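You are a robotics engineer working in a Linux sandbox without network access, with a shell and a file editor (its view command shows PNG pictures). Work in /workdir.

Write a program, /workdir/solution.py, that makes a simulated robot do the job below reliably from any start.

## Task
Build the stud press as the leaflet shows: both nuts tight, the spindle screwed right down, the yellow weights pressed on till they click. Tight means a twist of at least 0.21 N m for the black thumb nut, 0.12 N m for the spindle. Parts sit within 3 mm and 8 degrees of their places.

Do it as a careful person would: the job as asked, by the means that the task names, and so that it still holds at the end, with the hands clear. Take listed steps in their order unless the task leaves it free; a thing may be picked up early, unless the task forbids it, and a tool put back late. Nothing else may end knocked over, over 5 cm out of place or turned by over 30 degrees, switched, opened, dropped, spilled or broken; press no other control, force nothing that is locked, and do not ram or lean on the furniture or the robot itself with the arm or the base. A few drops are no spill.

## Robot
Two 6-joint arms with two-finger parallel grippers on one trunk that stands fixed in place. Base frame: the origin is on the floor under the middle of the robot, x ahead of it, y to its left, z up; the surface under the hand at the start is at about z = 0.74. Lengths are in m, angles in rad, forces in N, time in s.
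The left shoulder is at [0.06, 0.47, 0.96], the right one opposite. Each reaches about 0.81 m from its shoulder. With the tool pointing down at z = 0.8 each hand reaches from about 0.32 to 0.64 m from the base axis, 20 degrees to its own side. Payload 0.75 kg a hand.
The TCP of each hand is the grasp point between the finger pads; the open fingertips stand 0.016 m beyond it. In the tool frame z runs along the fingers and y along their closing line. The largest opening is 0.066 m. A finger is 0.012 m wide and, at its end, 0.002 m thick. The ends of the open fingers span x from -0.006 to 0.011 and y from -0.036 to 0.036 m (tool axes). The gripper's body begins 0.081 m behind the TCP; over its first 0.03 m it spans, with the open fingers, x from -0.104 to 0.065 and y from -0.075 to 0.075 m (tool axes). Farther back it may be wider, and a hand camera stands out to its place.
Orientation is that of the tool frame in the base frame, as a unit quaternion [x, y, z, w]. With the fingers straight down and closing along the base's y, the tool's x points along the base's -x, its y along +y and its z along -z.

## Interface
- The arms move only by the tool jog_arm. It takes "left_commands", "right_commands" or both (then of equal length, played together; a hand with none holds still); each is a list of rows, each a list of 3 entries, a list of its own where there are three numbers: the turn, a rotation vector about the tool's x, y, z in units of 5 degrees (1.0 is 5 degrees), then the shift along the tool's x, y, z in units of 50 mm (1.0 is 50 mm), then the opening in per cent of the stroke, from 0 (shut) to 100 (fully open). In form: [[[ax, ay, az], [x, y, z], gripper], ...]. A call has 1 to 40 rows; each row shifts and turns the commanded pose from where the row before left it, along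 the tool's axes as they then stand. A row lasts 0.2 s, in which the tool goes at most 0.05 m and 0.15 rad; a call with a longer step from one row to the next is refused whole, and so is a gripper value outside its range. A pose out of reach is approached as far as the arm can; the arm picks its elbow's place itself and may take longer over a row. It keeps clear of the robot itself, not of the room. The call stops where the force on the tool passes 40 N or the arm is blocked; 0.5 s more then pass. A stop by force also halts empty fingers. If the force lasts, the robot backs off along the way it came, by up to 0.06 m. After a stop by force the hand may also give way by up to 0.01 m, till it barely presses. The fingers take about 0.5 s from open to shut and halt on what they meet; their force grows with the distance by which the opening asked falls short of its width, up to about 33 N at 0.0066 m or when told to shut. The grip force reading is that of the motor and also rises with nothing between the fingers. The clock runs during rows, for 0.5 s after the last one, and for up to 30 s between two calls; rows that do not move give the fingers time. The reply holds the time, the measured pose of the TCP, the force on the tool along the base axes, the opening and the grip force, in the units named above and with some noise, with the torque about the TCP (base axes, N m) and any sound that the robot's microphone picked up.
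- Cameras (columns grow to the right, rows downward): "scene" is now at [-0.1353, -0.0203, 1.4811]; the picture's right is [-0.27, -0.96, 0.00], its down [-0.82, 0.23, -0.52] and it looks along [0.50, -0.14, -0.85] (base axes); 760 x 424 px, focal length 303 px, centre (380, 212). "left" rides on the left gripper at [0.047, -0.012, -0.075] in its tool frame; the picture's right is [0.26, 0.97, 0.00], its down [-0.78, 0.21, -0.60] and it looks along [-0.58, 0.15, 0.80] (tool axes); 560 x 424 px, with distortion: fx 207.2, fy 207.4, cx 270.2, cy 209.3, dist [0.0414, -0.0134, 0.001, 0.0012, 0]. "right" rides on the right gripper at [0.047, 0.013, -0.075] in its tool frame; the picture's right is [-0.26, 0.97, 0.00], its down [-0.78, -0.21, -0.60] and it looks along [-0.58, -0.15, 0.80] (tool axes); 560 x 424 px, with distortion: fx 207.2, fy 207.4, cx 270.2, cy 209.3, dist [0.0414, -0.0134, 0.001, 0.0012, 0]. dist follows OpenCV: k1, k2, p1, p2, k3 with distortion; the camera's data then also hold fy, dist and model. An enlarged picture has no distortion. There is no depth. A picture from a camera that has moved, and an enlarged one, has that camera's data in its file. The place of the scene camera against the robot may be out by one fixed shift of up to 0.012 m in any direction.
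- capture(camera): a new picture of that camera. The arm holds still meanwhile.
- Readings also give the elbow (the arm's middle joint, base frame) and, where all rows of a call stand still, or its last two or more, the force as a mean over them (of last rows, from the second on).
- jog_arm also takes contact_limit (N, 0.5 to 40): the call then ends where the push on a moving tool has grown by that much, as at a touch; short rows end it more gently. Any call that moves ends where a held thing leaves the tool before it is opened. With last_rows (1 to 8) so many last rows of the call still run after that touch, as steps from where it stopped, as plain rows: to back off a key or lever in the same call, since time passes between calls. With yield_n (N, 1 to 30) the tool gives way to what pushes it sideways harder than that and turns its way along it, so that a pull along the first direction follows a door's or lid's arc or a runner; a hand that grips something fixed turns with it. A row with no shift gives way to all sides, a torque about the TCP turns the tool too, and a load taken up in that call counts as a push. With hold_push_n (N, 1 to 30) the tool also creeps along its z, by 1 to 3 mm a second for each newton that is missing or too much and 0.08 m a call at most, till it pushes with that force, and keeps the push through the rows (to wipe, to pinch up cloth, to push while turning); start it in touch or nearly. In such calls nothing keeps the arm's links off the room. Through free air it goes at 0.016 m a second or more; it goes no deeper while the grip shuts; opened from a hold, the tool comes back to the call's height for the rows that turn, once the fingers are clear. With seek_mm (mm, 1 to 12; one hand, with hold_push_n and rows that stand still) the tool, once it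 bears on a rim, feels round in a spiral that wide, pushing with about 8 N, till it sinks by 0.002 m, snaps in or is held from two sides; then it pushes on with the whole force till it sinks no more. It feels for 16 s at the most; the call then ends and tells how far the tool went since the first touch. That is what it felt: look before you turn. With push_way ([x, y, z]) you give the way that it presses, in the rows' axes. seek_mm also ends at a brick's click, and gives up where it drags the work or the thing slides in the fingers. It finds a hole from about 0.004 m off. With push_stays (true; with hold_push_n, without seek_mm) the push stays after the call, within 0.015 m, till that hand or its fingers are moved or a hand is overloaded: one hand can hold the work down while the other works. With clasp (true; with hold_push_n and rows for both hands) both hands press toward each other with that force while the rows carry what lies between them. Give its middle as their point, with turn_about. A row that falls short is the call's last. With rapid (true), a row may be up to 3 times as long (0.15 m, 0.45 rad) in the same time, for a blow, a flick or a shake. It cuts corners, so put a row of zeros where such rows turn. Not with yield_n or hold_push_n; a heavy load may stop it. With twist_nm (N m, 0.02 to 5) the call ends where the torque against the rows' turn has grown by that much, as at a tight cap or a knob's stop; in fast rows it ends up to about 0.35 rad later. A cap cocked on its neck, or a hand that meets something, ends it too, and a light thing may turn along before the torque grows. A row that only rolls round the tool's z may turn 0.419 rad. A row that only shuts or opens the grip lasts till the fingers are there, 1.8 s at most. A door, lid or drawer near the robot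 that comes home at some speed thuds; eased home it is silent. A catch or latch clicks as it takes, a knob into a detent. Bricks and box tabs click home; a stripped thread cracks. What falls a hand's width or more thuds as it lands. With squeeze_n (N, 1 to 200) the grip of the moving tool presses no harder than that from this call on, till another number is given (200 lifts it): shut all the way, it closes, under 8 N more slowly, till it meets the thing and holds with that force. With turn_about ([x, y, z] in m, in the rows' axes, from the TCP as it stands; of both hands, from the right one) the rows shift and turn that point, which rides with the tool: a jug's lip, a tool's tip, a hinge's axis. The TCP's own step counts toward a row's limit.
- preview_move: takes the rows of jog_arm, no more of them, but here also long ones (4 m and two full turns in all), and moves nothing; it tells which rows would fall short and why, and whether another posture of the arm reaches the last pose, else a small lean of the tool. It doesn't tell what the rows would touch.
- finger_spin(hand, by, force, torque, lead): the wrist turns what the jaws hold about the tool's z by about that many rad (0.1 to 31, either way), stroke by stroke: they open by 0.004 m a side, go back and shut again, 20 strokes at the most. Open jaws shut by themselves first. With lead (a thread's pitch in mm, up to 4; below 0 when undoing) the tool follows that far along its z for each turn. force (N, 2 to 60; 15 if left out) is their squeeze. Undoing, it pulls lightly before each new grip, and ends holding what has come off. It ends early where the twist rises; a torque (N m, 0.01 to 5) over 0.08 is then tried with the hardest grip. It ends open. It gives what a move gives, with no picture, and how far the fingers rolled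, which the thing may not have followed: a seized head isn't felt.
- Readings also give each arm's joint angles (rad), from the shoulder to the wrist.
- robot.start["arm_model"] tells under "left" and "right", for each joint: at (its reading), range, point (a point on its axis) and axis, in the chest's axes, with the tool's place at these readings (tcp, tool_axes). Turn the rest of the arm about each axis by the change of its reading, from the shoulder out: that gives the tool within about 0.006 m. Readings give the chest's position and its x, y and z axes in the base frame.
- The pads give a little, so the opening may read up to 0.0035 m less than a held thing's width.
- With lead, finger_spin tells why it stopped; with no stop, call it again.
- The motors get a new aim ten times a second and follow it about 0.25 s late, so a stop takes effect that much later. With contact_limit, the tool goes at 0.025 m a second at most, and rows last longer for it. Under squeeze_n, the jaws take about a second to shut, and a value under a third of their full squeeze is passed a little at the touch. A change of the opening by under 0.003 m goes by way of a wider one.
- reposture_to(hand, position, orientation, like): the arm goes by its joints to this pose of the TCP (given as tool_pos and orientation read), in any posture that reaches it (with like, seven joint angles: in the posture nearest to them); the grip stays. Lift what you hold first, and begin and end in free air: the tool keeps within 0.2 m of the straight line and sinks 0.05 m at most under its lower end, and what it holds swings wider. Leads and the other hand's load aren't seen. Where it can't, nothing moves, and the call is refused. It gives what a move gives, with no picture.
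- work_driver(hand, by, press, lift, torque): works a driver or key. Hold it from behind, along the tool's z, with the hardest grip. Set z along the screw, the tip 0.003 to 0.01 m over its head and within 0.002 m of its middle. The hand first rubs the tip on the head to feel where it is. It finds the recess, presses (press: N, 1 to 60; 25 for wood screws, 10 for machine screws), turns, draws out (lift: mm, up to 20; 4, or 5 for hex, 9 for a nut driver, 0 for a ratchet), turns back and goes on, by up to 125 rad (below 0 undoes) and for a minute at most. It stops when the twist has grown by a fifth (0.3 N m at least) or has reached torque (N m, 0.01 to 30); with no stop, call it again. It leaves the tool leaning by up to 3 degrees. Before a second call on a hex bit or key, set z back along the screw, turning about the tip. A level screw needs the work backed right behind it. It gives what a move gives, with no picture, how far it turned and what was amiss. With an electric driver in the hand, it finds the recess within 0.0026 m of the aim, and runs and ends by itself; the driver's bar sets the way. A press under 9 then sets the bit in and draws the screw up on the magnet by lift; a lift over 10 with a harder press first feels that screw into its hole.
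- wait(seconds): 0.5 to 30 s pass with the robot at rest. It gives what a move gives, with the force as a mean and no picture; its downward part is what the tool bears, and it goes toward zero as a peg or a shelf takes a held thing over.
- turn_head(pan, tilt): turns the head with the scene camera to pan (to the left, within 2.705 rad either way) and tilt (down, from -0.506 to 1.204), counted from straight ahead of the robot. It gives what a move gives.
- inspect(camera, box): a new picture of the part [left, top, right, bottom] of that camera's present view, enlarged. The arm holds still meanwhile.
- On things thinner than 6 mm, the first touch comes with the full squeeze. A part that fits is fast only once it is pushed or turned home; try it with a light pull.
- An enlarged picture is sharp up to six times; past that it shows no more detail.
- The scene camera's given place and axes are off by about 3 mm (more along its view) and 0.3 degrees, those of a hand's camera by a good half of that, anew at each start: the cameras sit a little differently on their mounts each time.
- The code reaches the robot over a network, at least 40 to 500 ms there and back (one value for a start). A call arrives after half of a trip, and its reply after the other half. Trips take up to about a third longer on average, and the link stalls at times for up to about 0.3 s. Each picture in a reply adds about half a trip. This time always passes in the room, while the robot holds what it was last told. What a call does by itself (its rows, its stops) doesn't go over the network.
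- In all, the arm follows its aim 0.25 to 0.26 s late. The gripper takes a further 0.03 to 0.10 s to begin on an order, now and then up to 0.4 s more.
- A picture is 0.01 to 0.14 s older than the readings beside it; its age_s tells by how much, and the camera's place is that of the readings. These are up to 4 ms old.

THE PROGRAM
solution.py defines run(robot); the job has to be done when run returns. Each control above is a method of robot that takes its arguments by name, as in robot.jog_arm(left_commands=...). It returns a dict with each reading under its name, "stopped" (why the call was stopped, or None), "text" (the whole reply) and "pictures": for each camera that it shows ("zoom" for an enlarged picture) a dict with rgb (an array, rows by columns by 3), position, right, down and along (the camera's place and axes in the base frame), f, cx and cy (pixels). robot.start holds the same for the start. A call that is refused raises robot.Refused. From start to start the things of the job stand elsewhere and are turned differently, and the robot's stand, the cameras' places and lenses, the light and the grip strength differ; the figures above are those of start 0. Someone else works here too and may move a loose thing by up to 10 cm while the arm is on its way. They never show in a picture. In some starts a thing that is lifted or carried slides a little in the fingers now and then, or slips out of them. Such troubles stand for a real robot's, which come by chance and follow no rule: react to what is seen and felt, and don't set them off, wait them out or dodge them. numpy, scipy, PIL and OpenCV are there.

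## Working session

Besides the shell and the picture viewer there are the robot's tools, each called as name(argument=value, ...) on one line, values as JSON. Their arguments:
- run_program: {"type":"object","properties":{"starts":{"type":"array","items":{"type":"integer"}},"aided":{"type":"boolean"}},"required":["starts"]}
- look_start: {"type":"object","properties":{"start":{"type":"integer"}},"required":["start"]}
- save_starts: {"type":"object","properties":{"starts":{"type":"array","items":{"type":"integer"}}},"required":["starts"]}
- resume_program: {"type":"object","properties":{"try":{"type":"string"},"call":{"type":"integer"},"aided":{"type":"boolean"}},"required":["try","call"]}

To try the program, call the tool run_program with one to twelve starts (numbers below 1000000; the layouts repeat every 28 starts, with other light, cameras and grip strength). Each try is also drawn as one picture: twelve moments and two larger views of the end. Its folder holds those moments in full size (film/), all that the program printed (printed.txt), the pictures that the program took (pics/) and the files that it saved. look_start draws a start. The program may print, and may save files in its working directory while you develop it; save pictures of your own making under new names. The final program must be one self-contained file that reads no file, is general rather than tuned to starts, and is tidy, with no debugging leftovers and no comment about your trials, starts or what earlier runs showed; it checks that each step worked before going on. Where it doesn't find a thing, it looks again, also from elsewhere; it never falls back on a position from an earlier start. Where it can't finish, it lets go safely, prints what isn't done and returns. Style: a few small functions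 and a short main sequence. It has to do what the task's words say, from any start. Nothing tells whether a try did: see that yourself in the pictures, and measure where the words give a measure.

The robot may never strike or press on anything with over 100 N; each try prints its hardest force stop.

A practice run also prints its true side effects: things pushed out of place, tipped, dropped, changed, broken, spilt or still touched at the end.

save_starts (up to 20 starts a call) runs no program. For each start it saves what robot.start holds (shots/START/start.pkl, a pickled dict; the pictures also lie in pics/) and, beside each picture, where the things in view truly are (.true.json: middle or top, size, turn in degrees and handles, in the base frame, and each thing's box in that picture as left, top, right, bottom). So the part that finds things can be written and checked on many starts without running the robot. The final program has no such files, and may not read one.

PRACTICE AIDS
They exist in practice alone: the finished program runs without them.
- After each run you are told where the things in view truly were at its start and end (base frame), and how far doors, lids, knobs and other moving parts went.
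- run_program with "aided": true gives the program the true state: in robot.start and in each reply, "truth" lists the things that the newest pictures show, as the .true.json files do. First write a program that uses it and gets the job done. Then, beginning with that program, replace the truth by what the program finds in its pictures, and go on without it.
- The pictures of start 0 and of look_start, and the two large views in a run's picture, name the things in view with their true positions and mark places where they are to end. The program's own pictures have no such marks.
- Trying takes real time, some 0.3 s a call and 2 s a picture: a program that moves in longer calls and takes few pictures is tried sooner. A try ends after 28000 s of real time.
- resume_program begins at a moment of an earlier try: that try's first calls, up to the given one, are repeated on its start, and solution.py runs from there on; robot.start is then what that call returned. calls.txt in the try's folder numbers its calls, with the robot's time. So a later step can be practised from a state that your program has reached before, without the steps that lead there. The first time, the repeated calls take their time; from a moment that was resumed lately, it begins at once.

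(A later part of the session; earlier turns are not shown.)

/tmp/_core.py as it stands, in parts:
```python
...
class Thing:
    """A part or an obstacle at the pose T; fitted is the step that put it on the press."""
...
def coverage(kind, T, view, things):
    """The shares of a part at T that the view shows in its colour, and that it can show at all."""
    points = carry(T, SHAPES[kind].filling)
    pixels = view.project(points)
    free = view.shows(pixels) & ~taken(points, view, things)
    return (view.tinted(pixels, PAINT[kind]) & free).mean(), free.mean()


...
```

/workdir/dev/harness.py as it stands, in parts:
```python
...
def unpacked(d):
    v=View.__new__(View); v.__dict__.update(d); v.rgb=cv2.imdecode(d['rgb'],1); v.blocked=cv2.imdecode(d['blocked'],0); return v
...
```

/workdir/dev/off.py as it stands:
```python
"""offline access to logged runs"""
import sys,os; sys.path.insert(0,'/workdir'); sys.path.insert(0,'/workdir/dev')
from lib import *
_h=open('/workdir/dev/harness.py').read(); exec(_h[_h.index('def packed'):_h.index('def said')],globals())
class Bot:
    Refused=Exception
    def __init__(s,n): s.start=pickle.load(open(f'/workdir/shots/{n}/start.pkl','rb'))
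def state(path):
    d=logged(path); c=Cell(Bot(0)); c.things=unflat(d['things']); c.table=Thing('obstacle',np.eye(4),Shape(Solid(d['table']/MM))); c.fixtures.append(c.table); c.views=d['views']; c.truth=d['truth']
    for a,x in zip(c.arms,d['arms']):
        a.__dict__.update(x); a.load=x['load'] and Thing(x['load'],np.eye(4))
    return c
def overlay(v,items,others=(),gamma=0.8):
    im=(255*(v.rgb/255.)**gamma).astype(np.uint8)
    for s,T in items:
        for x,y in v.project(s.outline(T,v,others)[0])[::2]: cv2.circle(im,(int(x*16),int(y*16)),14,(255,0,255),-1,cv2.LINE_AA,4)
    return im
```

View /workdir/pics/m.png

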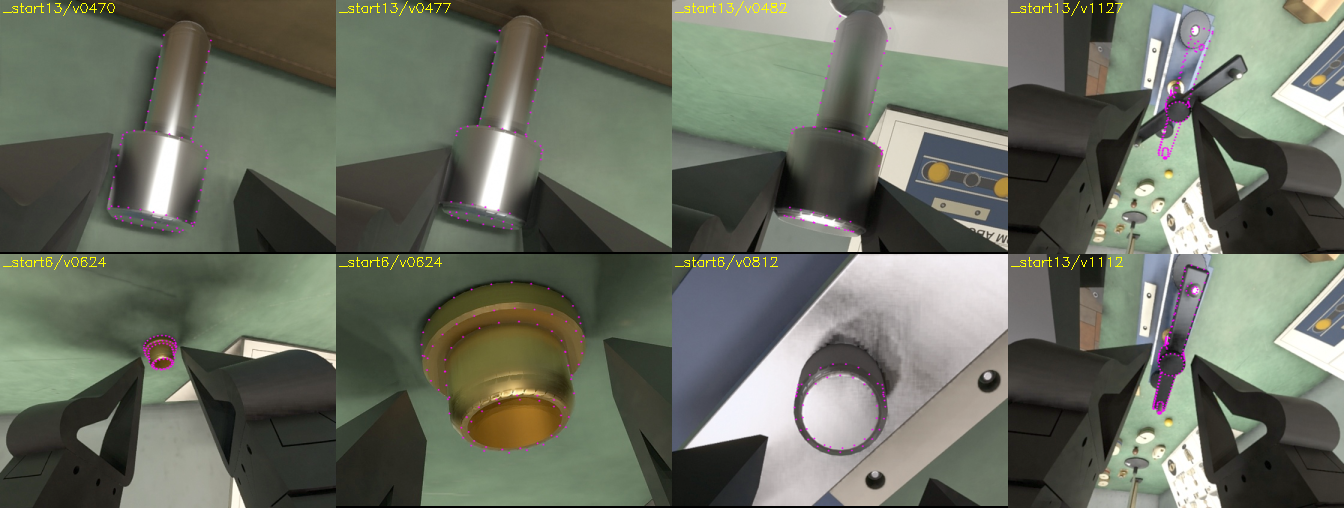

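```bash
cd /workdir; cat src/g_find.py
```

```text
# ---------------------------------------------------------------- finding things

class Thing:
    """A part or an obstacle at the pose T; fitted is the step that put it on the press."""

    def __init__(self, kind, T, shape=None):
        self.kind, self.T, self.shape = kind, T, shape or SHAPES[kind]
        self.fitted, self.doubted = None, False

    @property
    def middle(self):
        return carry(self.T, self.shape.middle)


def behind(points, view):
    """Where the lines of sight through the points meet the bench's level."""
    rays = points - view.eye
    return view.eye + rays * (BENCH - view.eye[2]) / np.minimum(rays[:, 2:], -0.01)


def taken(points, view, things):
    """Whether known things hide the points, or lie behind them and explain the colour there."""
    found = np.zeros(len(points), bool)
    for thing in things:
        inside = thing.shape.hides(thing.T, behind(points, view), view.eye)
        if inside.any() and thing.kind in PAINT:
            inside[inside] = (thing.shape.hides(thing.T, points[inside], view.eye)
                              | view.tinted(view.project(points[inside]), PAINT[thing.kind]))
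        found |= inside
    return found


def coverage(kind, T, view, things):
    """The shares of a part at T that the view shows in its colour, and that it can show at all."""
    points = carry(T, SHAPES[kind].filling)
    pixels = view.project(points)
    free = view.shows(pixels) & ~taken(points, view, things)
    return (view.tinted(pixels, PAINT[kind]) & free).mean(), free.mean()


def apartness(kind, T, view, things):
    """The share of a part's surroundings that shows the bench or other parts."""
    points = SHAPES[kind].around(T, view.eye)
    pixels = view.project(points)
    fine = view.tinted(pixels, ["green", "shade"])
    for thing in things:
        fine |= thing.shape.hides(thing.T, behind(points, view), view.eye) & (thing.kind in SHAPES)
    return (fine.sum() + 1) / (view.shows(pixels).sum() + 2)


def plan_of(view, colours, step=2 * MM, height=0.0):
    """Cells of a level plane over the bench, and whether the view shows one of the colours there."""
    rows, columns = np.meshgrid(np.arange(0.17, 0.86, step), np.arange(-0.8, 0.72, step), indexing="ij")
    cells = np.dstack([rows, columns, np.full(rows.shape, BENCH + height)])
    return cells, view.tinted(view.project(cells), colours).astype(np.uint8)


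def patches(mask, width):
    """The parts of a mask that are at least so many cells wide, largest first."""
    wide = cv2.morphologyEx(mask, cv2.MORPH_OPEN, np.ones((width | 1,) * 2, np.uint8))
    _, labels, stats, _ = cv2.connectedComponentsWithStats(wide)
    return [labels == k + 1 for k in np.argsort(-stats[1:, cv2.CC_STAT_AREA])]


def obstacle(footprint, rise):
    outline = cv2.approxPolyDP(cv2.convexHull(footprint[:, :2].astype(np.float32)), 2 * MM, True)[:, 0]
    outline = np.column_stack([outline, np.full(len(outline), BENCH)])
    return Thing("obstacle", np.eye(4), Shape(Solid(np.vstack([outline, outline + rise]) / MM)))


def find_table(view):
    cells, green = plan_of(view, ["green"])
    top = cells[patches(green, 9)[0]]
    return obstacle(np.vstack([top, top * (0, 1, 1) + EX * top[:, 0].max()]), (0, 0, -0.2))


def inset(table, points):
    """How far inside the bench's outline the points lie."""
    return -table.shape.distances(points.reshape(-1, 3) * (1, 1, 0) + EZ * (BENCH - 0.1)).reshape(points.shape[:-1])


def find_clutter(view, things, table, width):
    """Whatever else stands on the bench and is wider than width. The leaflets lean back as they rise."""
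    cells, green = plan_of(view, ["green"])
    other = (green == 0) & (inset(table, cells) > 0) & view.shows(view.project(cells))
    other[other] = ~np.any([thing.shape.hides(thing.T, cells[other], view.eye) for thing in things], 0)
    return [obstacle(cells[cv2.dilate(patch.astype(np.uint8), None) > 0], (0.19, 0, 0.25) if patch.sum() > 4000 else (0, 0, 0.035))
            for patch in patches(cv2.medianBlur(other.astype(np.uint8), 5), int(width / (2 * MM)))]


def resting(kind, tip=0, roll=0):
    """The pose of a part on z = 0, tipped about its x and rolled about its shank by so many degrees."""
    shape, R = SHAPES[kind], rot(EX * tip * DEG) @ rot(EZ * roll * DEG)
    return pose(-R @ shape.filling.mean(0) * (1, 1, 0) - EZ * (shape.corners @ R[2]).min(), R)


def rests(kind):
    """The ways in which a part can lie."""
    ways = {"spindle": [(90, 0), (70, 20), (70, -20)], "punch": [(90, 0)]}.get(kind, [])
    return [resting(kind, *way) for way in [(0, 0), *ways]]


def seats(kind, things):
    """Places that hold a part off the bench."""
    spots = {("anvil", "block"): [(80, 31)], ("spindle", "block"): [(-60, 6), (25, 6)],
             ("punch", "block"): [(25, 12), (-60, 12)], ("washer", "rest"): [(-28, 13), (28, 13)]}
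    found = [thing.T @ pose((x * MM, 0, z * MM)) for thing in things for x, z in spots.get((kind, thing.kind), [])]
    for step in [step for step in STEPS if not any(thing.fitted is step for thing in things)][:1]:
        found += [raised(thing.T @ step.seat, height) for thing in things for height in {0, step.thread, *step.gates}
                  if (kind, thing.kind) == (step.kind, step.base)]
    return found


def yaws(kind, T):
    if kind in ROUND and abs(T[2, 2]) > 0.99:
        return [0.0]
    return np.arange(0, 360 if lean(T) > 0.1 else 180, 10) * DEG


def peaks(values, places, apart, count):
    values, found = np.array(values, float), []
    while len(found) < count and values.max(initial=0) > 0.1:
        found.append(values.argmax())
        values[np.linalg.norm(places - places[found[-1]], axis=1) < apart] = 0
    return found


def guesses(kind, rest, view, things, table):
    """Rough poses at which the view shows a patch of the colour and form of a part that lies so."""
    shape, found = SHAPES[kind], []
    step = np.clip(np.sort(shape.high - shape.low)[1] / 8, 2.5 * MM, 7 * MM) if kind != "spindle" else 3 * MM
    height = carry(rest, shape.filling.mean(0))[2]
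    cells, tinted = plan_of(view, PAINT[kind], step, height)
    tinted[tinted > 0] = ~taken(cells[tinted > 0], view, things) & (inset(table, cells[tinted > 0]) > 0)
    plain = tinted & ~plan_of(view, ["green", "shade"] if "shade" in PAINT[kind] else ["green"], step, height)[1]
    solid = cv2.medianBlur(plain, 3) & (np.linalg.norm(cells - view.eye, axis=-1) < view.focal[0] / 600)
    spots = cells[cv2.dilate(solid, np.ones((7, 7), np.uint8)) > 0] * (1, 1, 0) + EZ * BENCH
    hidden = cv2.dilate(solid, np.ones((int(2 * shape.radius / step),) * 2, np.uint8)) > 0
    hidden[hidden] = np.any([thing.shape.hides(thing.T, cells[hidden], view.eye) & (thing.kind in SHAPES) for thing in things], 0)
    inner, outer = blur(np.float32((tinted + plain) / 2 + 0.4 * hidden), 0.8), blur(np.float32(plain), 0.8)

    def shares(image, points):
        rays = spots[:, None] + points - view.eye
        points = view.eye + rays * (BENCH + height - view.eye[2]) / rays[..., 2:]
        return sample(image, (points - cells[0, 0])[..., 1::-1] / step).mean(1)

    for yaw in yaws(kind, rest) if len(spots) else []:
        turn = turned(EZ, yaw) @ rest
        scores = shares(inner, carry(turn, shape.filling[::2])) - 0.7 * shares(outer, shape.around(turn, view.eye - spots.mean(0)))
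        found += [(scores[k], pose(spots[k]) @ turn) for k in peaks(scores, spots, 6 * step, 16)]
    ends = [shape.middle + axis * (shape.high - shape.low) / 2 for axis in (EZ, -EZ, EX * (kind not in ROUND))]
    marks = np.array([carry(T, ends).ravel() for _, T in found])
    return [found[k][1] for k in peaks([score for score, _ in found], marks, 6 * step, 30 if lean(rest) > 1 else 16)]


def perches(T, view, things):
    """T, and the poses along the same line of sight at which a part stands on a flat thing."""
    found = [T]
    for thing in things:
        if thing.kind in FLAT:
            top = carry(thing.T, thing.shape.solids[0].corners)[:, 2].max()
            U = pose(T[:3, 3] + (view.eye - T[:3, 3]) * (top - BENCH) / (view.eye[2] - BENCH), T[:3, :3])
            if lean(T) < 0.1 and thing.shape.distance(carry(inverse(thing.T), U[None, :3, 3])) < 5 * MM:
                found = [U] + found * bool(thing.shape.distance(carry(inverse(thing.T), T[None, :3, 3] + EZ * 5 * MM)) > 2 * MM)
    return found


def slack(kind, T, size):
    """How a part near T may be placed otherwise, within size mm."""
    if lean(T) > 20 * DEG or kind == "spindle":
        return spreads(size, size / 2, size, 1.5 * size)
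    return spreads(size, size * (T[2, 3] > BENCH + 0.045), 0, 0 if kind in ROUND else min(size, 8))


def judged(kind, T, views, things, size, rounds=3):
    """How sure it is that the views show the part near T, and its pose there."""
    near = [thing for thing in things if norm(thing.middle - T[:3, 3]) < thing.shape.radius + 0.25]
    T, quality = fit(SHAPES[kind], T, views, slack(kind, T, size), [(thing.shape, thing.T) for thing in near], rounds)
    share, free = coverage(kind, T, views[0], near)
    return quality * min(1, share / (0.7 * free + 0.1)) * min(1, apartness(kind, T, views[0], near) / 0.7), T


def best(findings, count):
    return sorted(findings, key=lambda finding: -finding[0])[:count]


def flips(kind, T):
    """T, and the poses turned end for end that look much the same."""
    return [T] + [T @ pose((0, y * MM, 0)) @ turned(EZ, np.pi) for y in {"bed": (12, 0), "block": (0,)}.get(kind, ())]


def possible(kind, T, things, table):
    """Whether a part at T is on the bench and not inside a large thing."""
    return (inset(table, carry(T, SHAPES[kind].middle[None]))[0] > -0.02
            and all(thing.shape.distance(carry(inverse(thing.T) @ T, SHAPES[kind].skin)) > -8 * MM
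                    for thing in things if thing.kind in ("block", "bed")))


def find(kind, views, things, table):
    """The surest pose of a part of this kind that the first view shows, with how sure it is."""
    first = 16 if SHAPES[kind].radius > 0.075 else 8

    def sifted(poses, allowed=lambda T: True):
        found = [judged(kind, T, views, things, first, 1) for T in poses]
        for count, size in ((8, first), (3, 4)):
            found = best([finding for finding in found if allowed(finding[1])], count)
            found = [judged(kind, U, views, things, size) for _, T in found for U in flips(kind, T)]
        return best(found + [(0, None)], 1)[0]

    seated = sifted([seat @ turned(EZ, yaw) for seat in seats(kind, things) for yaw in yaws(kind, seat)])
    if seated[0] > 0.38:
        return seated
    rough = [T for rest in rests(kind) for T in guesses(kind, rest, views[0], things, table)]
    rough = [U for T in rough for U in perches(T, views[0], things)]
    return best([seated, sifted(rough, lambda T: possible(kind, T, things, table))], 1)[0]
```

```bash
cd /workdir; cat src/j_bed.py; grep -h "left the tool" runs/020_start13/log.txt runs/027_start13/log.txt runs/029_start6/log.txt | cut -c1-50,100-330
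```

```text
# ---------------------------------------------------------------- drawing the bed within reach

LEVER = 0.36
PULLS = np.vstack([ring(length, 45) for length in np.arange(0.015, 0.2, 0.015)])


def towed(posts, lead, goals):
    """Where both posts end when one is drawn straight to each goal and the other trails it."""
    length, pull = 2 * POST * MM, goals - posts[lead]
    way, start = np.arctan2(pull[:, 1], pull[:, 0]), np.arctan2(*(posts[lead] - posts[1 - lead])[1::-1])
    end = way + 2 * np.arctan(np.tan(wrapped(start - way) / 2) * np.exp(-np.linalg.norm(pull, axis=1) / length))
    trailing = goals - length * np.column_stack([np.cos(end), np.sin(end), 0 * end])
    return np.stack([goals, trailing][::1 - 2 * lead], 1)


def bed_at(posts):
    return upright(*posts.mean(0), np.arctan2(*(posts[1] - posts[0])[1::-1]))


def posts_of(T):
    return carry(T, np.outer(SIDES, EX * POST * MM))


def softly(excesses):
    return np.logaddexp(0, np.array(excesses) / (2 * MM)).sum(0) * 2 * MM


def trespass(cell, posts):
    """By how much beds with these posts are over the bench's edge or too near to what stays in its place."""
    middle, along = posts.mean(-2), unit(posts[:, 1] - posts[:, 0])
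    low, high = SHAPES["bed"].low, SHAPES["bed"].high
    rim = np.stack([middle + along * x + np.cross(EZ, along) * y
                    for x in np.linspace(low[0], high[0], 5) for y in np.linspace(low[1], high[1], 3)], 1)
    near = [0.025 - thing.shape.distances(carry(inverse(thing.T), rim.reshape(-1, 3))).reshape(rim.shape[:2]).min(1)
            for thing in cell.all("block") + cell.all("rest")]
    return softly([-0.006 - inset(cell.table, rim).min(1), 0.215 - rim[..., 0].min(1), *near])


def overreach(cell, posts):
    """By how much beds with these posts are out of the arms' reach."""
    left, right = (reach_of(arm, np.concatenate([posts, posts.mean(1, keepdims=True)], 1)).T for arm in cell.arms)
    return softly([*(np.minimum(left, right)[:2] - 0.545), left[2] - 0.548, *(0.3 * (right - [[0.585], [0.585], [0.55]]))])


def misplacement(cell, posts):
    return (overreach(cell, posts[None]) + trespass(cell, posts[None]))[0]


def pull_reach(arm, post, pulls):
    """How far the wrist must reach for these pulls; infinite where their lines pass too far from the weak shoulder joint."""
    lever = abs(np.cross(post - arm.points[1], unit(pulls))[..., 2])
    return np.where(lever < LEVER, np.maximum(reach_of(arm, post), reach_of(arm, post + pulls)) - 0.2 * lever, np.inf)


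def tows(cell, posts, count):
    """Some differing tows that bring the bed nearer: the effort, the post that leads, and where both posts end."""
    found, parts = [], np.array([thing.middle for thing in cell.loose]).reshape(-1, 3)
    for lead in (0, 1):
        backing = PULLS @ unit(posts[1 - lead] - posts[lead])
        reach = np.min([pull_reach(arm, posts[lead], PULLS) for arm in cell.arms], 0)
        able = (reach < 0.61) & (backing < 0.6 * np.linalg.norm(PULLS, axis=1))
        if able.any():
            ends = towed(posts, lead, posts[lead] + PULLS[able])
            met = np.linalg.norm(ends.mean(1)[:, None] - parts, axis=-1) < 0.1
            efforts = (3 * MM + 0.02 * np.linalg.norm(PULLS[able], axis=1) + 0.15 * backing[able].clip(0)
                       + 0.2 * (reach[able] - 0.54).clip(0) + 1.5 * MM * met.sum(1))
            merits = 1 - efforts - overreach(cell, ends) - 5 * trespass(cell, ends)
            found += [(efforts[k], lead, ends[k]) for k in peaks(merits, ends[:, lead], 0.025, count)]
    return found


def prospect(cell, posts, depth):
    """The least that is left of the misplacement after up to depth tows, with their effort."""
    left = misplacement(cell, posts)
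    further = tows(cell, posts, 2) if depth and left > 4 * MM else []
    return min([left] + [effort + trespass(cell, end[None])[0] + prospect(cell, end, depth - 1) for effort, _, end in further])


def tow_grip(cell, lead, swept, ignore):
    """The arm, its poses at the start and the end of a tow with the fingers closing along the pull, and its way up."""
    bed, start = cell.bed, cell.bed.T
    points = [posts_of(there.T)[lead] for there in swept]
    way = np.arctan2(*(points[-1] - points[0])[1::-1])

    def poses(option):
        _, slant, height, angle, side = option
        return [upright(*point[:2], BENCH + height, way + slant + side * np.pi / 2) @ pointing_down((0, 0, 0), tilt=(0, angle))
                @ inverse(PINCH) for point in points]

    def cost_of(option, limit):
        arm, slant, height, angle, _ = option
        cost = (slant / (8 * DEG)) ** 2 + (angle / (40 * DEG)) ** 2 + height / 0.05
        for k in (0, 7, 2, 4):
            bed.T, T = swept[k].T, poses(option)[k]
            if cost < limit:
                cost += strain(cell, arm, T, 0.05, EZ * (0.175 - height), ignore, limit - cost)
        bed.T = start
        return cost

    arms = [arm for arm in cell.arms if pull_reach(arm, points[0], points[-1] - points[0]) < 1]
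    angles = np.array([0, 15, -15, 30, -30, 42, -42, 52, -52]) * DEG
    found = easiest(itertools.product(arms, np.array([0, 18, -18]) * DEG, (0.085, 0.06), angles, SIDES), cost_of)[1]
    return found and (found[0], poses(found)[0], poses(found)[-1], 0.175 - found[2])


def haul(arm, end):
    """Drags what the hand grips straight to end, aiming ahead by as much as the soft arm trails."""
    way, lag, q, stuck = unit((end[:3, 3] - arm.tool[:3, 3]) * (1, 1, 0)), np.zeros(3), arm.q, 0
    while stuck < 4 and arm.gap > 8 * MM:
        left = (end[:3, 3] - arm.tool[:3, 3]) @ way
        aim = arm.drawn_in(pose(end[:3, 3] - way * max(left - 0.016, 0) + lag + EZ * 0.01, end[:3, :3]))
        path = arm.line(aim, q, 0.007)
        if left < 3 * MM or not path or not arm.follow(path, still=1, free=False):
            return
        lag, q = (aim[:3, 3] - arm.tool[:3, 3]) * (1, 1, 0), path[-1]
        lag = unit(lag) * min(norm(lag), 0.055)
        stuck = stuck + 1 if (end[:3, 3] - arm.tool[:3, 3]) @ way > left - 2 * MM else 0


def tow(cell, arm, start, end, rise):
    """Grips a post and draws it until the tool is at end."""
    arm.opening, grip = 0.05, inverse(cell.bed.T) @ start
    travel(cell, arm, raised(start, rise))
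    expect(cell, arm, cell.bed, spreads(3, 0, 0, 2))
    arm.move(cell.bed.T @ grip, stride=0.015, still=1)
    arm.settle(cell.bed.T @ grip, 1.5, 3, 2, 3)
    arm.grip(0)
    arm.stand(2)
    cell.bed.doubted = True
    haul(arm, end)
    arm.follow([arm.q], free=False)
    arm.grip(0.05)
    arm.move(arm.drawn_in(raised(arm.tool, rise)), stride=0.015)


def blocking(cell, swept):
    """The things that beds at these poses come nearer to than is safe, and than the first of them is."""
    rooms = {thing: [clearance(thing.shape, thing.T, bed.shape, bed.T) for bed in swept] for thing in cell.besides(cell.bed)}
    return [thing for thing, room in rooms.items() if min(room) < min(0.018 if thing.kind in PINCHES else 0.012, room[0] - 1 * MM)]


def best_tow(cell):
    """The best tow that a hand can make, if one helps: the post that leads, and the beds along its way."""
    posts = posts_of(cell.bed.T)
    now = misplacement(cell, posts)
    rated = [(effort + trespass(cell, end[None])[0] + 0.04 * misplacement(cell, end) + prospect(cell, end, 2), lead, end)
             for effort, lead, end in tows(cell, posts, 20) if now > 9 * MM]
    for cost, lead, end in sorted(rated, key=lambda item: item[0]):
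        swept = [Thing("bed", bed_at(pair)) for pair in towed(posts, lead, np.linspace(posts[lead] + 1e-6, end[lead], 8))]
        things = blocking(cell, swept)
        if cost < now + 3 * MM and all(thing.kind in PINCHES for thing in things) and tow_grip(cell, lead, swept, things):
            return lead, swept
    return None


def draw_bed_near(cell):
    """Tows the bed by its posts to where both hands can work on it, after clearing its way."""
    for _ in range(10):
        found = best_tow(cell)
        if not found:
            return
        lead, swept = found
        onward = [Thing("bed", upright(*spot, yaw)) for spot in np.linspace(swept[-1].T[:3, 3], (0.32, 0, BENCH), 3)[1:] for yaw in (0, np.pi / 2)]
        for _ in range(8):
            if blocking(cell, swept):
                shift(cell, blocking(cell, swept), keep_out=2 * swept + onward)
        grip = not blocking(cell, swept) and tow_grip(cell, lead, swept, ())
        if grip:
            tow(cell, *grip)
            survey(cell)
    raise Trouble("the bed doesn't come within reach")
[ 280  428.9]   turn [-8.69  2.71  0.01] [ -0.28  gap 0.1 stopped in row 21 (right hand): the held thing left the tool; the commanded pose is now the measured one
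[ 280  428.9] right joints allow a turn about the right hand): the held thing left the tool; the commanded pose is now the measured one 1.0729796934400466 15.4
[ 183  271.1]   back [  7.51 -16.59  10.16] [  0.3gap 0.0 stopped in row 9 (right hand): the held thing left the tool; the commanded pose is now the measured one
[ 183  271.1] right joints allow a turn about the ight hand): the held thing left the tool; the commanded pose is now the measured one
[ 138    214]    ! right right joints allow a turn in row 29 (right hand): the held thing left the tool; the commanded pose is now the measured one F [-2.  -1.5  0.5] T [ 30.  40. -60.] gap 0.0 stopped in row 29 (right hand): the held thing left the tool; the commanded pose is now
```

```bash
cd /workdir; cat > /tmp/a.py <<'E'
from off import *
import re,collections
out=collections.defaultdict(list)
for f in sorted(glob.glob('/workdir/runs/030_start*/v*_measure_*.pkl'))[::2]:
    d=pickle.load(open(f,'rb'))
    if d['kind'] in('anvil','spring','weight','nut') and np.random.rand()<0.6: continue
    v=unpacked(d['views'][0]); share,free=coverage(d['kind'],d['T'],v,[Thing(a,b) for a,b in d['others']])
    out[d['kind']].append((share/max(free,0.01),free,f[19:-4]))
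for k,v in out.items():
    v.sort(); print(k,len(v),'med %.2f'%v[len(v)//2][0],[('%.2f/%.2f'%x[:2],x[2][4:12]) for x in v[:5]])
E
./py /tmp/a.py
```

```text
bush 33 med 0.98 [('0.73/1.00', '9/v0397_'), ('0.75/1.00', '6/v0225_'), ('0.76/0.88', '9/v0409_'), ('0.76/1.00', '8/v0302_'), ('0.82/1.00', '1/v0073_')]
nut 35 med 1.00 [('0.56/1.00', '0/v0071_'), ('0.64/0.95', '13/v0927'), ('0.71/1.00', '4/v0164_'), ('0.73/1.00', '4/v0136_'), ('0.78/0.90', '4/v0146_')]
bed 10 med 0.91 [('0.84/0.99', '6/v0137_'), ('0.85/0.95', '11/v0225'), ('0.88/0.59', '11/v0045'), ('0.89/1.00', '1/v0188_'), ('0.89/1.00', '4/v0195_')]
anvil 13 med 0.64 [('0.21/0.72', '0/v0154_'), ('0.46/1.00', '1/v0419_'), ('0.50/0.72', '11/v0293'), ('0.54/1.00', '1/v0358_'), ('0.56/1.00', '1/v0308_')]
punch 26 med 0.87 [('0.00/0.00', '11/v0571'), ('0.00/0.00', '6/v0827_'), ('0.00/0.00', '6/v0839_'), ('0.00/0.00', '8/v0459_'), ('0.55/0.96', '4/v0571_')]
fence 23 med 0.92 [('0.45/1.00', '6/v0426_'), ('0.50/0.75', '6/v0437_'), ('0.60/0.96', '6/v0361_'), ('0.80/1.00', '13/v0221'), ('0.85/0.92', '1/v0142_')]
ram plate 18 med 0.92 [('0.85/0.87', '6/v0752_'), ('0.88/0.87', '6/v0120_'), ('0.88/0.89', '11/v0495'), ('0.88/0.89', '8/v0382_'), ('0.88/0.91', '6/v0108_')]
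spring 9 med 1.00 [('1.00/0.49', '11/v0375'), ('1.00/0.51', '11/v0412'), ('1.00/0.51', '8/v0250_'), ('1.00/0.51', '8/v0295_'), ('1.00/0.96', '9/v0275_')]
cross bar 24 med 0.81 [('0.00/0.00', '4/v0691_'), ('0.00/0.00', '4/v0719_'), ('0.00/0.01', '4/v0667_'), ('0.00/0.03', '4/v0697_'), ('0.00/0.06', '4/v0638_')]
washer 20 med 1.00 [('0.00/0.00', '13/v0784'), ('1.00/0.06', '11/v0650'), ('1.00/0.31', '13/v0753'), ('1.00/0.38', '8/v0558_'), ('1.00/0.50', '8/v0529_')]
spindle 34 med 0.95 [('0.00/0.00', '9/v1129_'), ('0.56/0.45', '13/v1127'), ('0.76/0.31', '11/v1003'), ('0.80/0.49', '11/v0993'), ('0.81/0.49', '6/v1291_')]
weight 2 med 1.00 [('0.91/1.00', '11/v1173'), ('1.00/1.00', '6/v0408_')]
```

```bash
cd /workdir; cat dev/virt.py; cat dev/lib.py | head -30; sed -n '1,75p' src/b_view.py
```

```text
"""virtual run: perfect arms and eyes; audits gaps.  usage: virt.py [-v] starts"""
from lib import *
import lib, traceback, copy, os
G=lib.__dict__; V='-v' in sys.argv
class Refused(Exception): pass
class Bot:
    Refused=Refused
    def __init__(s,n): s.start=pickle.load(open(f'shots/{n}/start.pkl','rb'))
S=type('S',(),{})()
def say(*a):
    if V: print('   ',*a)
def audit(arm,q):
    cell=S.cell; names=('hand','forearm','load')
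    for name,(shape,T) in zip(names,arm.bodies(q,arm.gap)):
        for t in cell.things+cell.fixtures:
            if t is S.target and name=='hand': continue
            if name=='load' and (S.mode in('put','pick','set')): continue
            g=clearance(shape,T,t.shape,t.T)
            if g<2*MM:
                k=(S.tag,S.mode,name,t.kind if t is not cell.table else 'table'); S.close[k]=min(S.close.get(k,1),g)
def follow(arm,path,still=0,free=True,**o):
    for q in path:
        if S.mode!='tow':
            audit(arm,(q+arm.q)/2); audit(arm,q)
        arm.q=q
    S.time+=0.2*(len(path)+still)+0.8; return True
def play(arm,rows,**o):
    S.time+=0.2*len(rows)+0.8; arm.reply=dict(stopped='torque' if 'twist_nm' in o and S.seated else None,text='')
    arm.gap=max(arm.opening,S.width if arm.opening==0 else 0); arm.snapped=True; return True
_roll=Arm.roll
def roll(arm,by,rate=0.4,**o):
    arm.q=arm.q-np.eye(6)[5]*arm.side*by; assert abs(arm.q[5])<3.06,arm.q; return _roll(arm,by,rate,**o)
Arm.follow,Arm.play,Arm.roll=follow,play,roll
def stub(f): G[f.__name__]=f; return f
def wrap(name,mode,before=None,after=None):
    f=G[name]
    def g(*a,**k):
        old=S.mode; S.mode=mode or old
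        if before: before(*a,**k)
        try: r=f(*a,**k)
        finally: S.mode=old
        if after: after(r,*a,**k)
        return r
    G[name]=g
@stub
def measure(cell,arm,thing,spread): S.time+=2; return True
@stub
def check_load(cell,arm): S.time+=2
@stub
def sight(cell,arm,step): S.time+=3
@stub
def survey(cell):
    for arm in cell.arms: park(cell,arm)
    S.time+=40
@stub
def height_of(cell,arm,thing):
    S.n+=1; S.seated=S.n>2; return 0 if S.seated else 0.004
def b_pick(cell,arm,thing,hold):
    S.width,S.target=hold.width,thing; S.line+=f' {thing.kind[:3]}{arm.name[0].upper()}{hold.angle/DEG:.0f}'+(f'~{hold.awkward:.0f}' if hold.awkward else ''); S.tag=thing.kind
wrap('pick','pick',b_pick)
wrap('fly','fly')
def a_set(r,cell,arm,*a,**k): t=cell.things[-1]; S.line+=f'>({t.T[0,3]*100:.0f},{t.T[1,3]*100:.0f}{",lying" if lean(t.T)>1 else ""})'
wrap('set_down','set',None,a_set)
def b_tow(cell,arm,start,end,rise): S.width,S.target=0.0137,cell.bed; S.tag='tow'
def a_tow(r,cell,arm,start,end,rise):
    cell.bed.T=S.swept[-1].T; S.line+=f' TOW{arm.name[0].upper()}{np.arccos(-start[2,2])/DEG:.0f}s{np.arccos(min(1,abs(unit(end[:3,3]-start[:3,3])@start[:3,1])))/DEG:.0f}>({cell.bed.T[0,3]*100:.0f},{cell.bed.T[1,3]*100:.0f},{heading(cell.bed.T)/DEG:.0f};{misplacement(cell,posts_of(cell.bed.T))/MM:.0f})'
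wrap('tow','tow',b_tow,a_tow)
wrap('best_tow',None,None,lambda r,c:setattr(S,'swept',r and r[1]))
wrap('pass_gate','put'); wrap('push_home','put')
def b_screw(cell,thing): S.n,S.seated,S.width,S.target=0,False,holds(thing.kind)[0].width,thing
wrap('screw_down','screw',b_screw)
def layout(n):
    d=pickle.load(open(f'pics/lay{n}.pkl','rb')); cell=Cell(Bot(n)); sol=lambda c:Shape(Solid(c/MM))
    cell.things=[Thing(k,T,None if c is None else sol(c)) for k,T,c in d['things']]
    cell.table=Thing('obstacle',np.eye(4),sol(d['table'])); cell.fixtures.append(cell.table)
    for arm in cell.arms: arm.q=arm.posture(parking(arm))
    if n in (1,4,7):
        tr=d['truth']; off=cell.bed.middle-tr['press bed'][0]['centre']; t=tr['spindle'][0]
        T=upright(0,0,BENCH,(t['yaw']+{1:180,4:180,7:0}[n])*DEG)@resting('spindle',90); T[:2,3]+=(np.array(t['centre'])+off-carry(T,SHAPES['spindle'].middle))[:2]
        sp=Thing('spindle',T); cell.things=[x for x in cell.things if not(x.kind=='obstacle' and norm((x.middle-sp.middle)[:2])<0.06)]+[sp]
        if n==7:
            p=cell.the('punch'); p.T=upright(*(np.array(tr['steel punch die'][0]['centre'])+off)[:2]); cell.things=[x for x in cell.things if not(x.kind=='obstacle' and norm((x.middle-p.middle)[:2])<0.04)]
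    return cell
if __name__=='__main__':
  for n in [int(a) for a in sys.argv[1:] if a.isdigit()]:
    S.cell=cell=layout(n); S.close={}; S.time=0; S.line=f'start {n} bed({cell.bed.T[0,3]*100:.0f},{cell.bed.T[1,3]*100:.0f},{heading(cell.bed.T)/DEG:.0f}):'; S.mode=S.tag=S.target=None; S.seated=False; t0=time.time(); slow=[]
    for step in STEPS[:int(os.environ.get('N',99))]:
        t1=time.time()
        if os.environ.get('ONLY') and step.kind not in os.environ['ONLY'] and cell.built:
            t=[t for t in cell.all(step.kind) if not t.fitted][0]; t.T,t.fitted=step.place(cell),step; continue
        try: do_step(cell,step)
        except Exception as e:
            S.line+=f' !!{step.kind}: {e}'; pickle.dump(([(t.kind,t.T,t.shape.corners if t.kind=='obstacle' else None,t.fitted and STEPS.index(t.fitted)) for t in cell.things],[(a.q,a.load and a.load.kind,a.load_pose) for a in cell.arms]),open(f'/tmp/fail{n}.pkl','wb'))
            if not isinstance(e,Trouble): S.line+='\n'+traceback.format_exc()[-700:]
            break
        if time.time()-t1>20: slow.append(f'{step.kind} {time.time()-t1:.0f}s')
    print(S.line,f'| sim {S.time:.0f}s cpu {time.time()-t0:.0f}s',slow)
    if S.close: print('    close:',', '.join(f"{'/'.join(map(str,k))} {v/MM:.1f}" for k,v in S.close.items()))
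    sys.stdout.flush()
def failed(n):
    cell=layout(n); th,ar=pickle.load(open(f'/tmp/fail{n}.pkl','rb'))
    cell.things=[Thing(k,T,None if c is None else Shape(Solid(c/MM))) for k,T,c,f in th]
    for t,x in zip(cell.things,th): t.fitted=None if x[3] is None else STEPS[x[3]]
    for a,(q,k,P) in zip(cell.arms,ar): a.q,a.load,a.load_pose=q,k and Thing(k,np.eye(4)),P
    return cell
def why(cell,thing,top=8):
    out=[]
    for arm in cell.arms:
        for hold in holds(thing.kind):
            for U in turns(thing.kind,thing.T):
                T=U@hold.entry
                if abs(T[2,1])>0.5 or T[2,2]>-0.4: continue
                q=arm.posture(T)
                if q is None: out.append((-arm.stretch(T),arm.name,round(hold.angle/DEG),'stretch %.3f'%arm.stretch(T))); continue
                g=gaps(cell,arm,q,hold.opening,[thing]); k=g.argmin(); th=(cell.besides(thing)+cell.fixtures)[k]
                out.append((g[k],arm.name,round(hold.angle/DEG),round((hold.grip@PINCH)[2,3]/MM),'lean %.0f'%(np.arccos(-T[2,2])/DEG),'side %.2f'%T[2,1],'table' if th is cell.table else th.kind,'%.1f'%(g[k]/MM),'back',arm.joints_for(T@BACK,q) is not None))
    for o in sorted(out,key=lambda o:-o[0])[:top]: print('   ',o[1:])
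import sys,glob,pickle,time; sys.path.insert(0,'/workdir/dev'); sys.path.insert(0,'/workdir')
import numpy as np
np.set_printoptions(precision=2,suppress=True,linewidth=170)
_src=''.join(open(f).read() for f in sorted(glob.glob('/workdir/src/[a-y]_*.py')))
open('/tmp/_core.py','w').write(_src)
exec(compile(_src,'/tmp/_core.py','exec'),globals())
from mont import mont
def asview(d):
    v=View.__new__(View); v.__dict__.update(d); return v
def rect(v,T,w,h,s,grid=10):
    """plane z=0 of T, w x h mm, s px/mm"""
    xs=(np.arange(int(w*s))-w*s/2)/s*MM; ys=-(np.arange(int(h*s))-h*s/2)/s*MM
    X,Y=np.meshgrid(xs,ys); P=carry(T,np.dstack([X,Y,0*X]))
    im=sample(v.rgb,v.project(P),cv2.INTER_CUBIC).copy()
    im=(255*(im/255.)**0.7).astype(np.uint8)
    if grid:
        for x in range(-int(w/2/grid)*grid,int(w/2)+1,grid):
            for y in range(-int(h/2/grid)*grid,int(h/2)+1,grid):
                cv2.drawMarker(im,(int(w*s/2+x*s),int(h*s/2-y*s)),(255,0,0) if x and y else (255,255,0),cv2.MARKER_CROSS,5,1)
    return im
def draw(v,items,others=(),zoom=2,crop=None,pad=25):
    """items: (shape,T)"""
    im=cv2.resize((255*(v.rgb/255.)**0.75).astype(np.uint8),None,fx=zoom,fy=zoom,interpolation=cv2.INTER_CUBIC); P=[]
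    for s,T in items:
        p=(v.project(s.outline(T,v,others)[0])+.5)*zoom-.5; P.append(p)
        for x,y in p: cv2.circle(im,(int(x*16),int(y*16)),12,(255,0,255),-1,cv2.LINE_AA,4)
    P=np.vstack(P)
    if crop and len(P):
        c=(P.min(0)+P.max(0))/2; h=max(((P.max(0)-P.min(0))/2+pad)/np.array(crop))*np.array(crop)
        k=crop[0]/(2*h[0]); im=cv2.warpAffine(im,np.array([[k,0,crop[0]/2-k*c[0]],[0,k,crop[1]/2-k*c[1]]]),crop,flags=cv2.INTER_AREA)


# ---------------------------------------------------------------- pictures and the bench map

COLOURS = {  # ranges of the logarithms of red / green, blue / green, blue / red and brightness
    "green": (-0.12, 0.085, -0.12, 0.075, -1, 1, -2, 0.6),
    "shade": (-0.12, 0.2, -0.12, 0.2, -1, 1, -2, -0.22),
    "blue": (-0.6, 0.2, 0.13, 1.2, 0.12, 2, -2, 0.5),
    "red": (0.45, 3, -0.35, 0.4, -3, 0, -2, 1),
    "yellow": (0.1, 0.55, -3, -0.4, -3, -0.6, -0.45, 1.5),
    "brass": (0.11, 0.6, -0.9, 0.06, -1.3, -0.1, -2, 0.8),
    "wood": (0.22, 0.55, -0.3, 0.03, -0.8, -0.25, -0.8, 0.8),
    "black": (0.06, 0.3, 0.05, 0.33, -0.16, 0.17, -3, -0.05),
    "steel": (0.06, 0.33, 0.04, 0.3, -0.22, 0.13, -1.1, 1.5),
    "white": (-0.1, 0.33, -0.08, 0.33, -0.35, 0.3, 0.3, 2),
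}


class View:
    """A picture with its lens and its camera pose T."""

    def __init__(self, picture):
        self.picture, self.rgb = picture, np.ascontiguousarray(picture["rgb"])
        self.T = pose(picture["position"], square_axes([picture[k] for k in ("right", "down", "along")]))
        self.focal = np.array([picture["f"], picture.get("fy", picture["f"])])
        self.centre = np.array([picture["cx"], picture["cy"]])
        self.dist = np.array(picture.get("dist", np.zeros(5)), float)
        self.size = np.array(self.rgb.shape[1::-1])
        self.blocked = np.zeros(self.rgb.shape[:2], np.uint8)

    @property
    def eye(self):
        return self.T[:3, 3]

    @cached_property
    def tone(self):
        return np.log(blur(self.rgb.astype(np.float32), 0.6) + 20)

    @cached_property
    def bench_tone(self):
        pixels = self.project(np.mgrid[0.27:0.6:0.01, -0.42:0.36:0.01, BENCH:1].reshape(3, -1).T)
        tones = sample(self.tone, pixels[self.shows(pixels)])
        return np.median(tones - tones[:, 1:2], 0) + np.median(tones[:, 1])

    @cached_property
    def green(self):
        r, g, b = cv2.split(blur(self.tone, 1) - self.bench_tone)
        return ((abs(r - g) < 0.09) & (abs(b - g) < 0.09) & (g > -1) & (self.blocked == 0)).astype(np.uint8)

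    @cached_property
    def light(self):
        """The bench's brightness round each eighth pixel."""
        green, width = self.green[::8, ::8].astype(np.float32), self.focal[0] / 100
        light = (self.tone[::8, ::8] - self.bench_tone).mean(-1) * green
        return (blur(light, width) + 0.03 * light.sum() / (green.sum() + 1)) / (blur(green, width) + 0.03)

    def tinted(self, pixels, colours):
        """Whether the pixels show one of the colours, judged against the bench's own."""
        r, g, b = np.moveaxis(sample(self.tone, pixels) - self.bench_tone, -1, 0)
        tint = np.stack([r - g, b - g, b - r, (r + g + b) / 3 - sample(self.light, pixels / 8)], -1)
        found = [((tint > COLOURS[c][::2]) & (tint < COLOURS[c][1::2])).all(-1) for c in colours]
        return np.any(found, 0) & self.shows(pixels)

    def project(self, points):
        local = (np.asarray(points) - self.eye) @ self.T[:3, :3]
        depth = np.maximum(local[..., 2], 1e-4)
        x, y = (np.clip(local[..., k] / depth, -1.6, 1.6) for k in (0, 1))
        if self.dist.any():
            k1, k2, p1, p2, k3 = self.dist
            r2 = x * x + y * y
            gain = 1 + r2 * (k1 + r2 * (k2 + r2 * k3))
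            x, y = (x * gain + 2 * p1 * x * y + p2 * (r2 + 2 * x * x),
                    y * gain + 2 * p2 * x * y + p1 * (r2 + 2 * y * y))
        return np.stack([x, y], -1) * self.focal + self.centre
```

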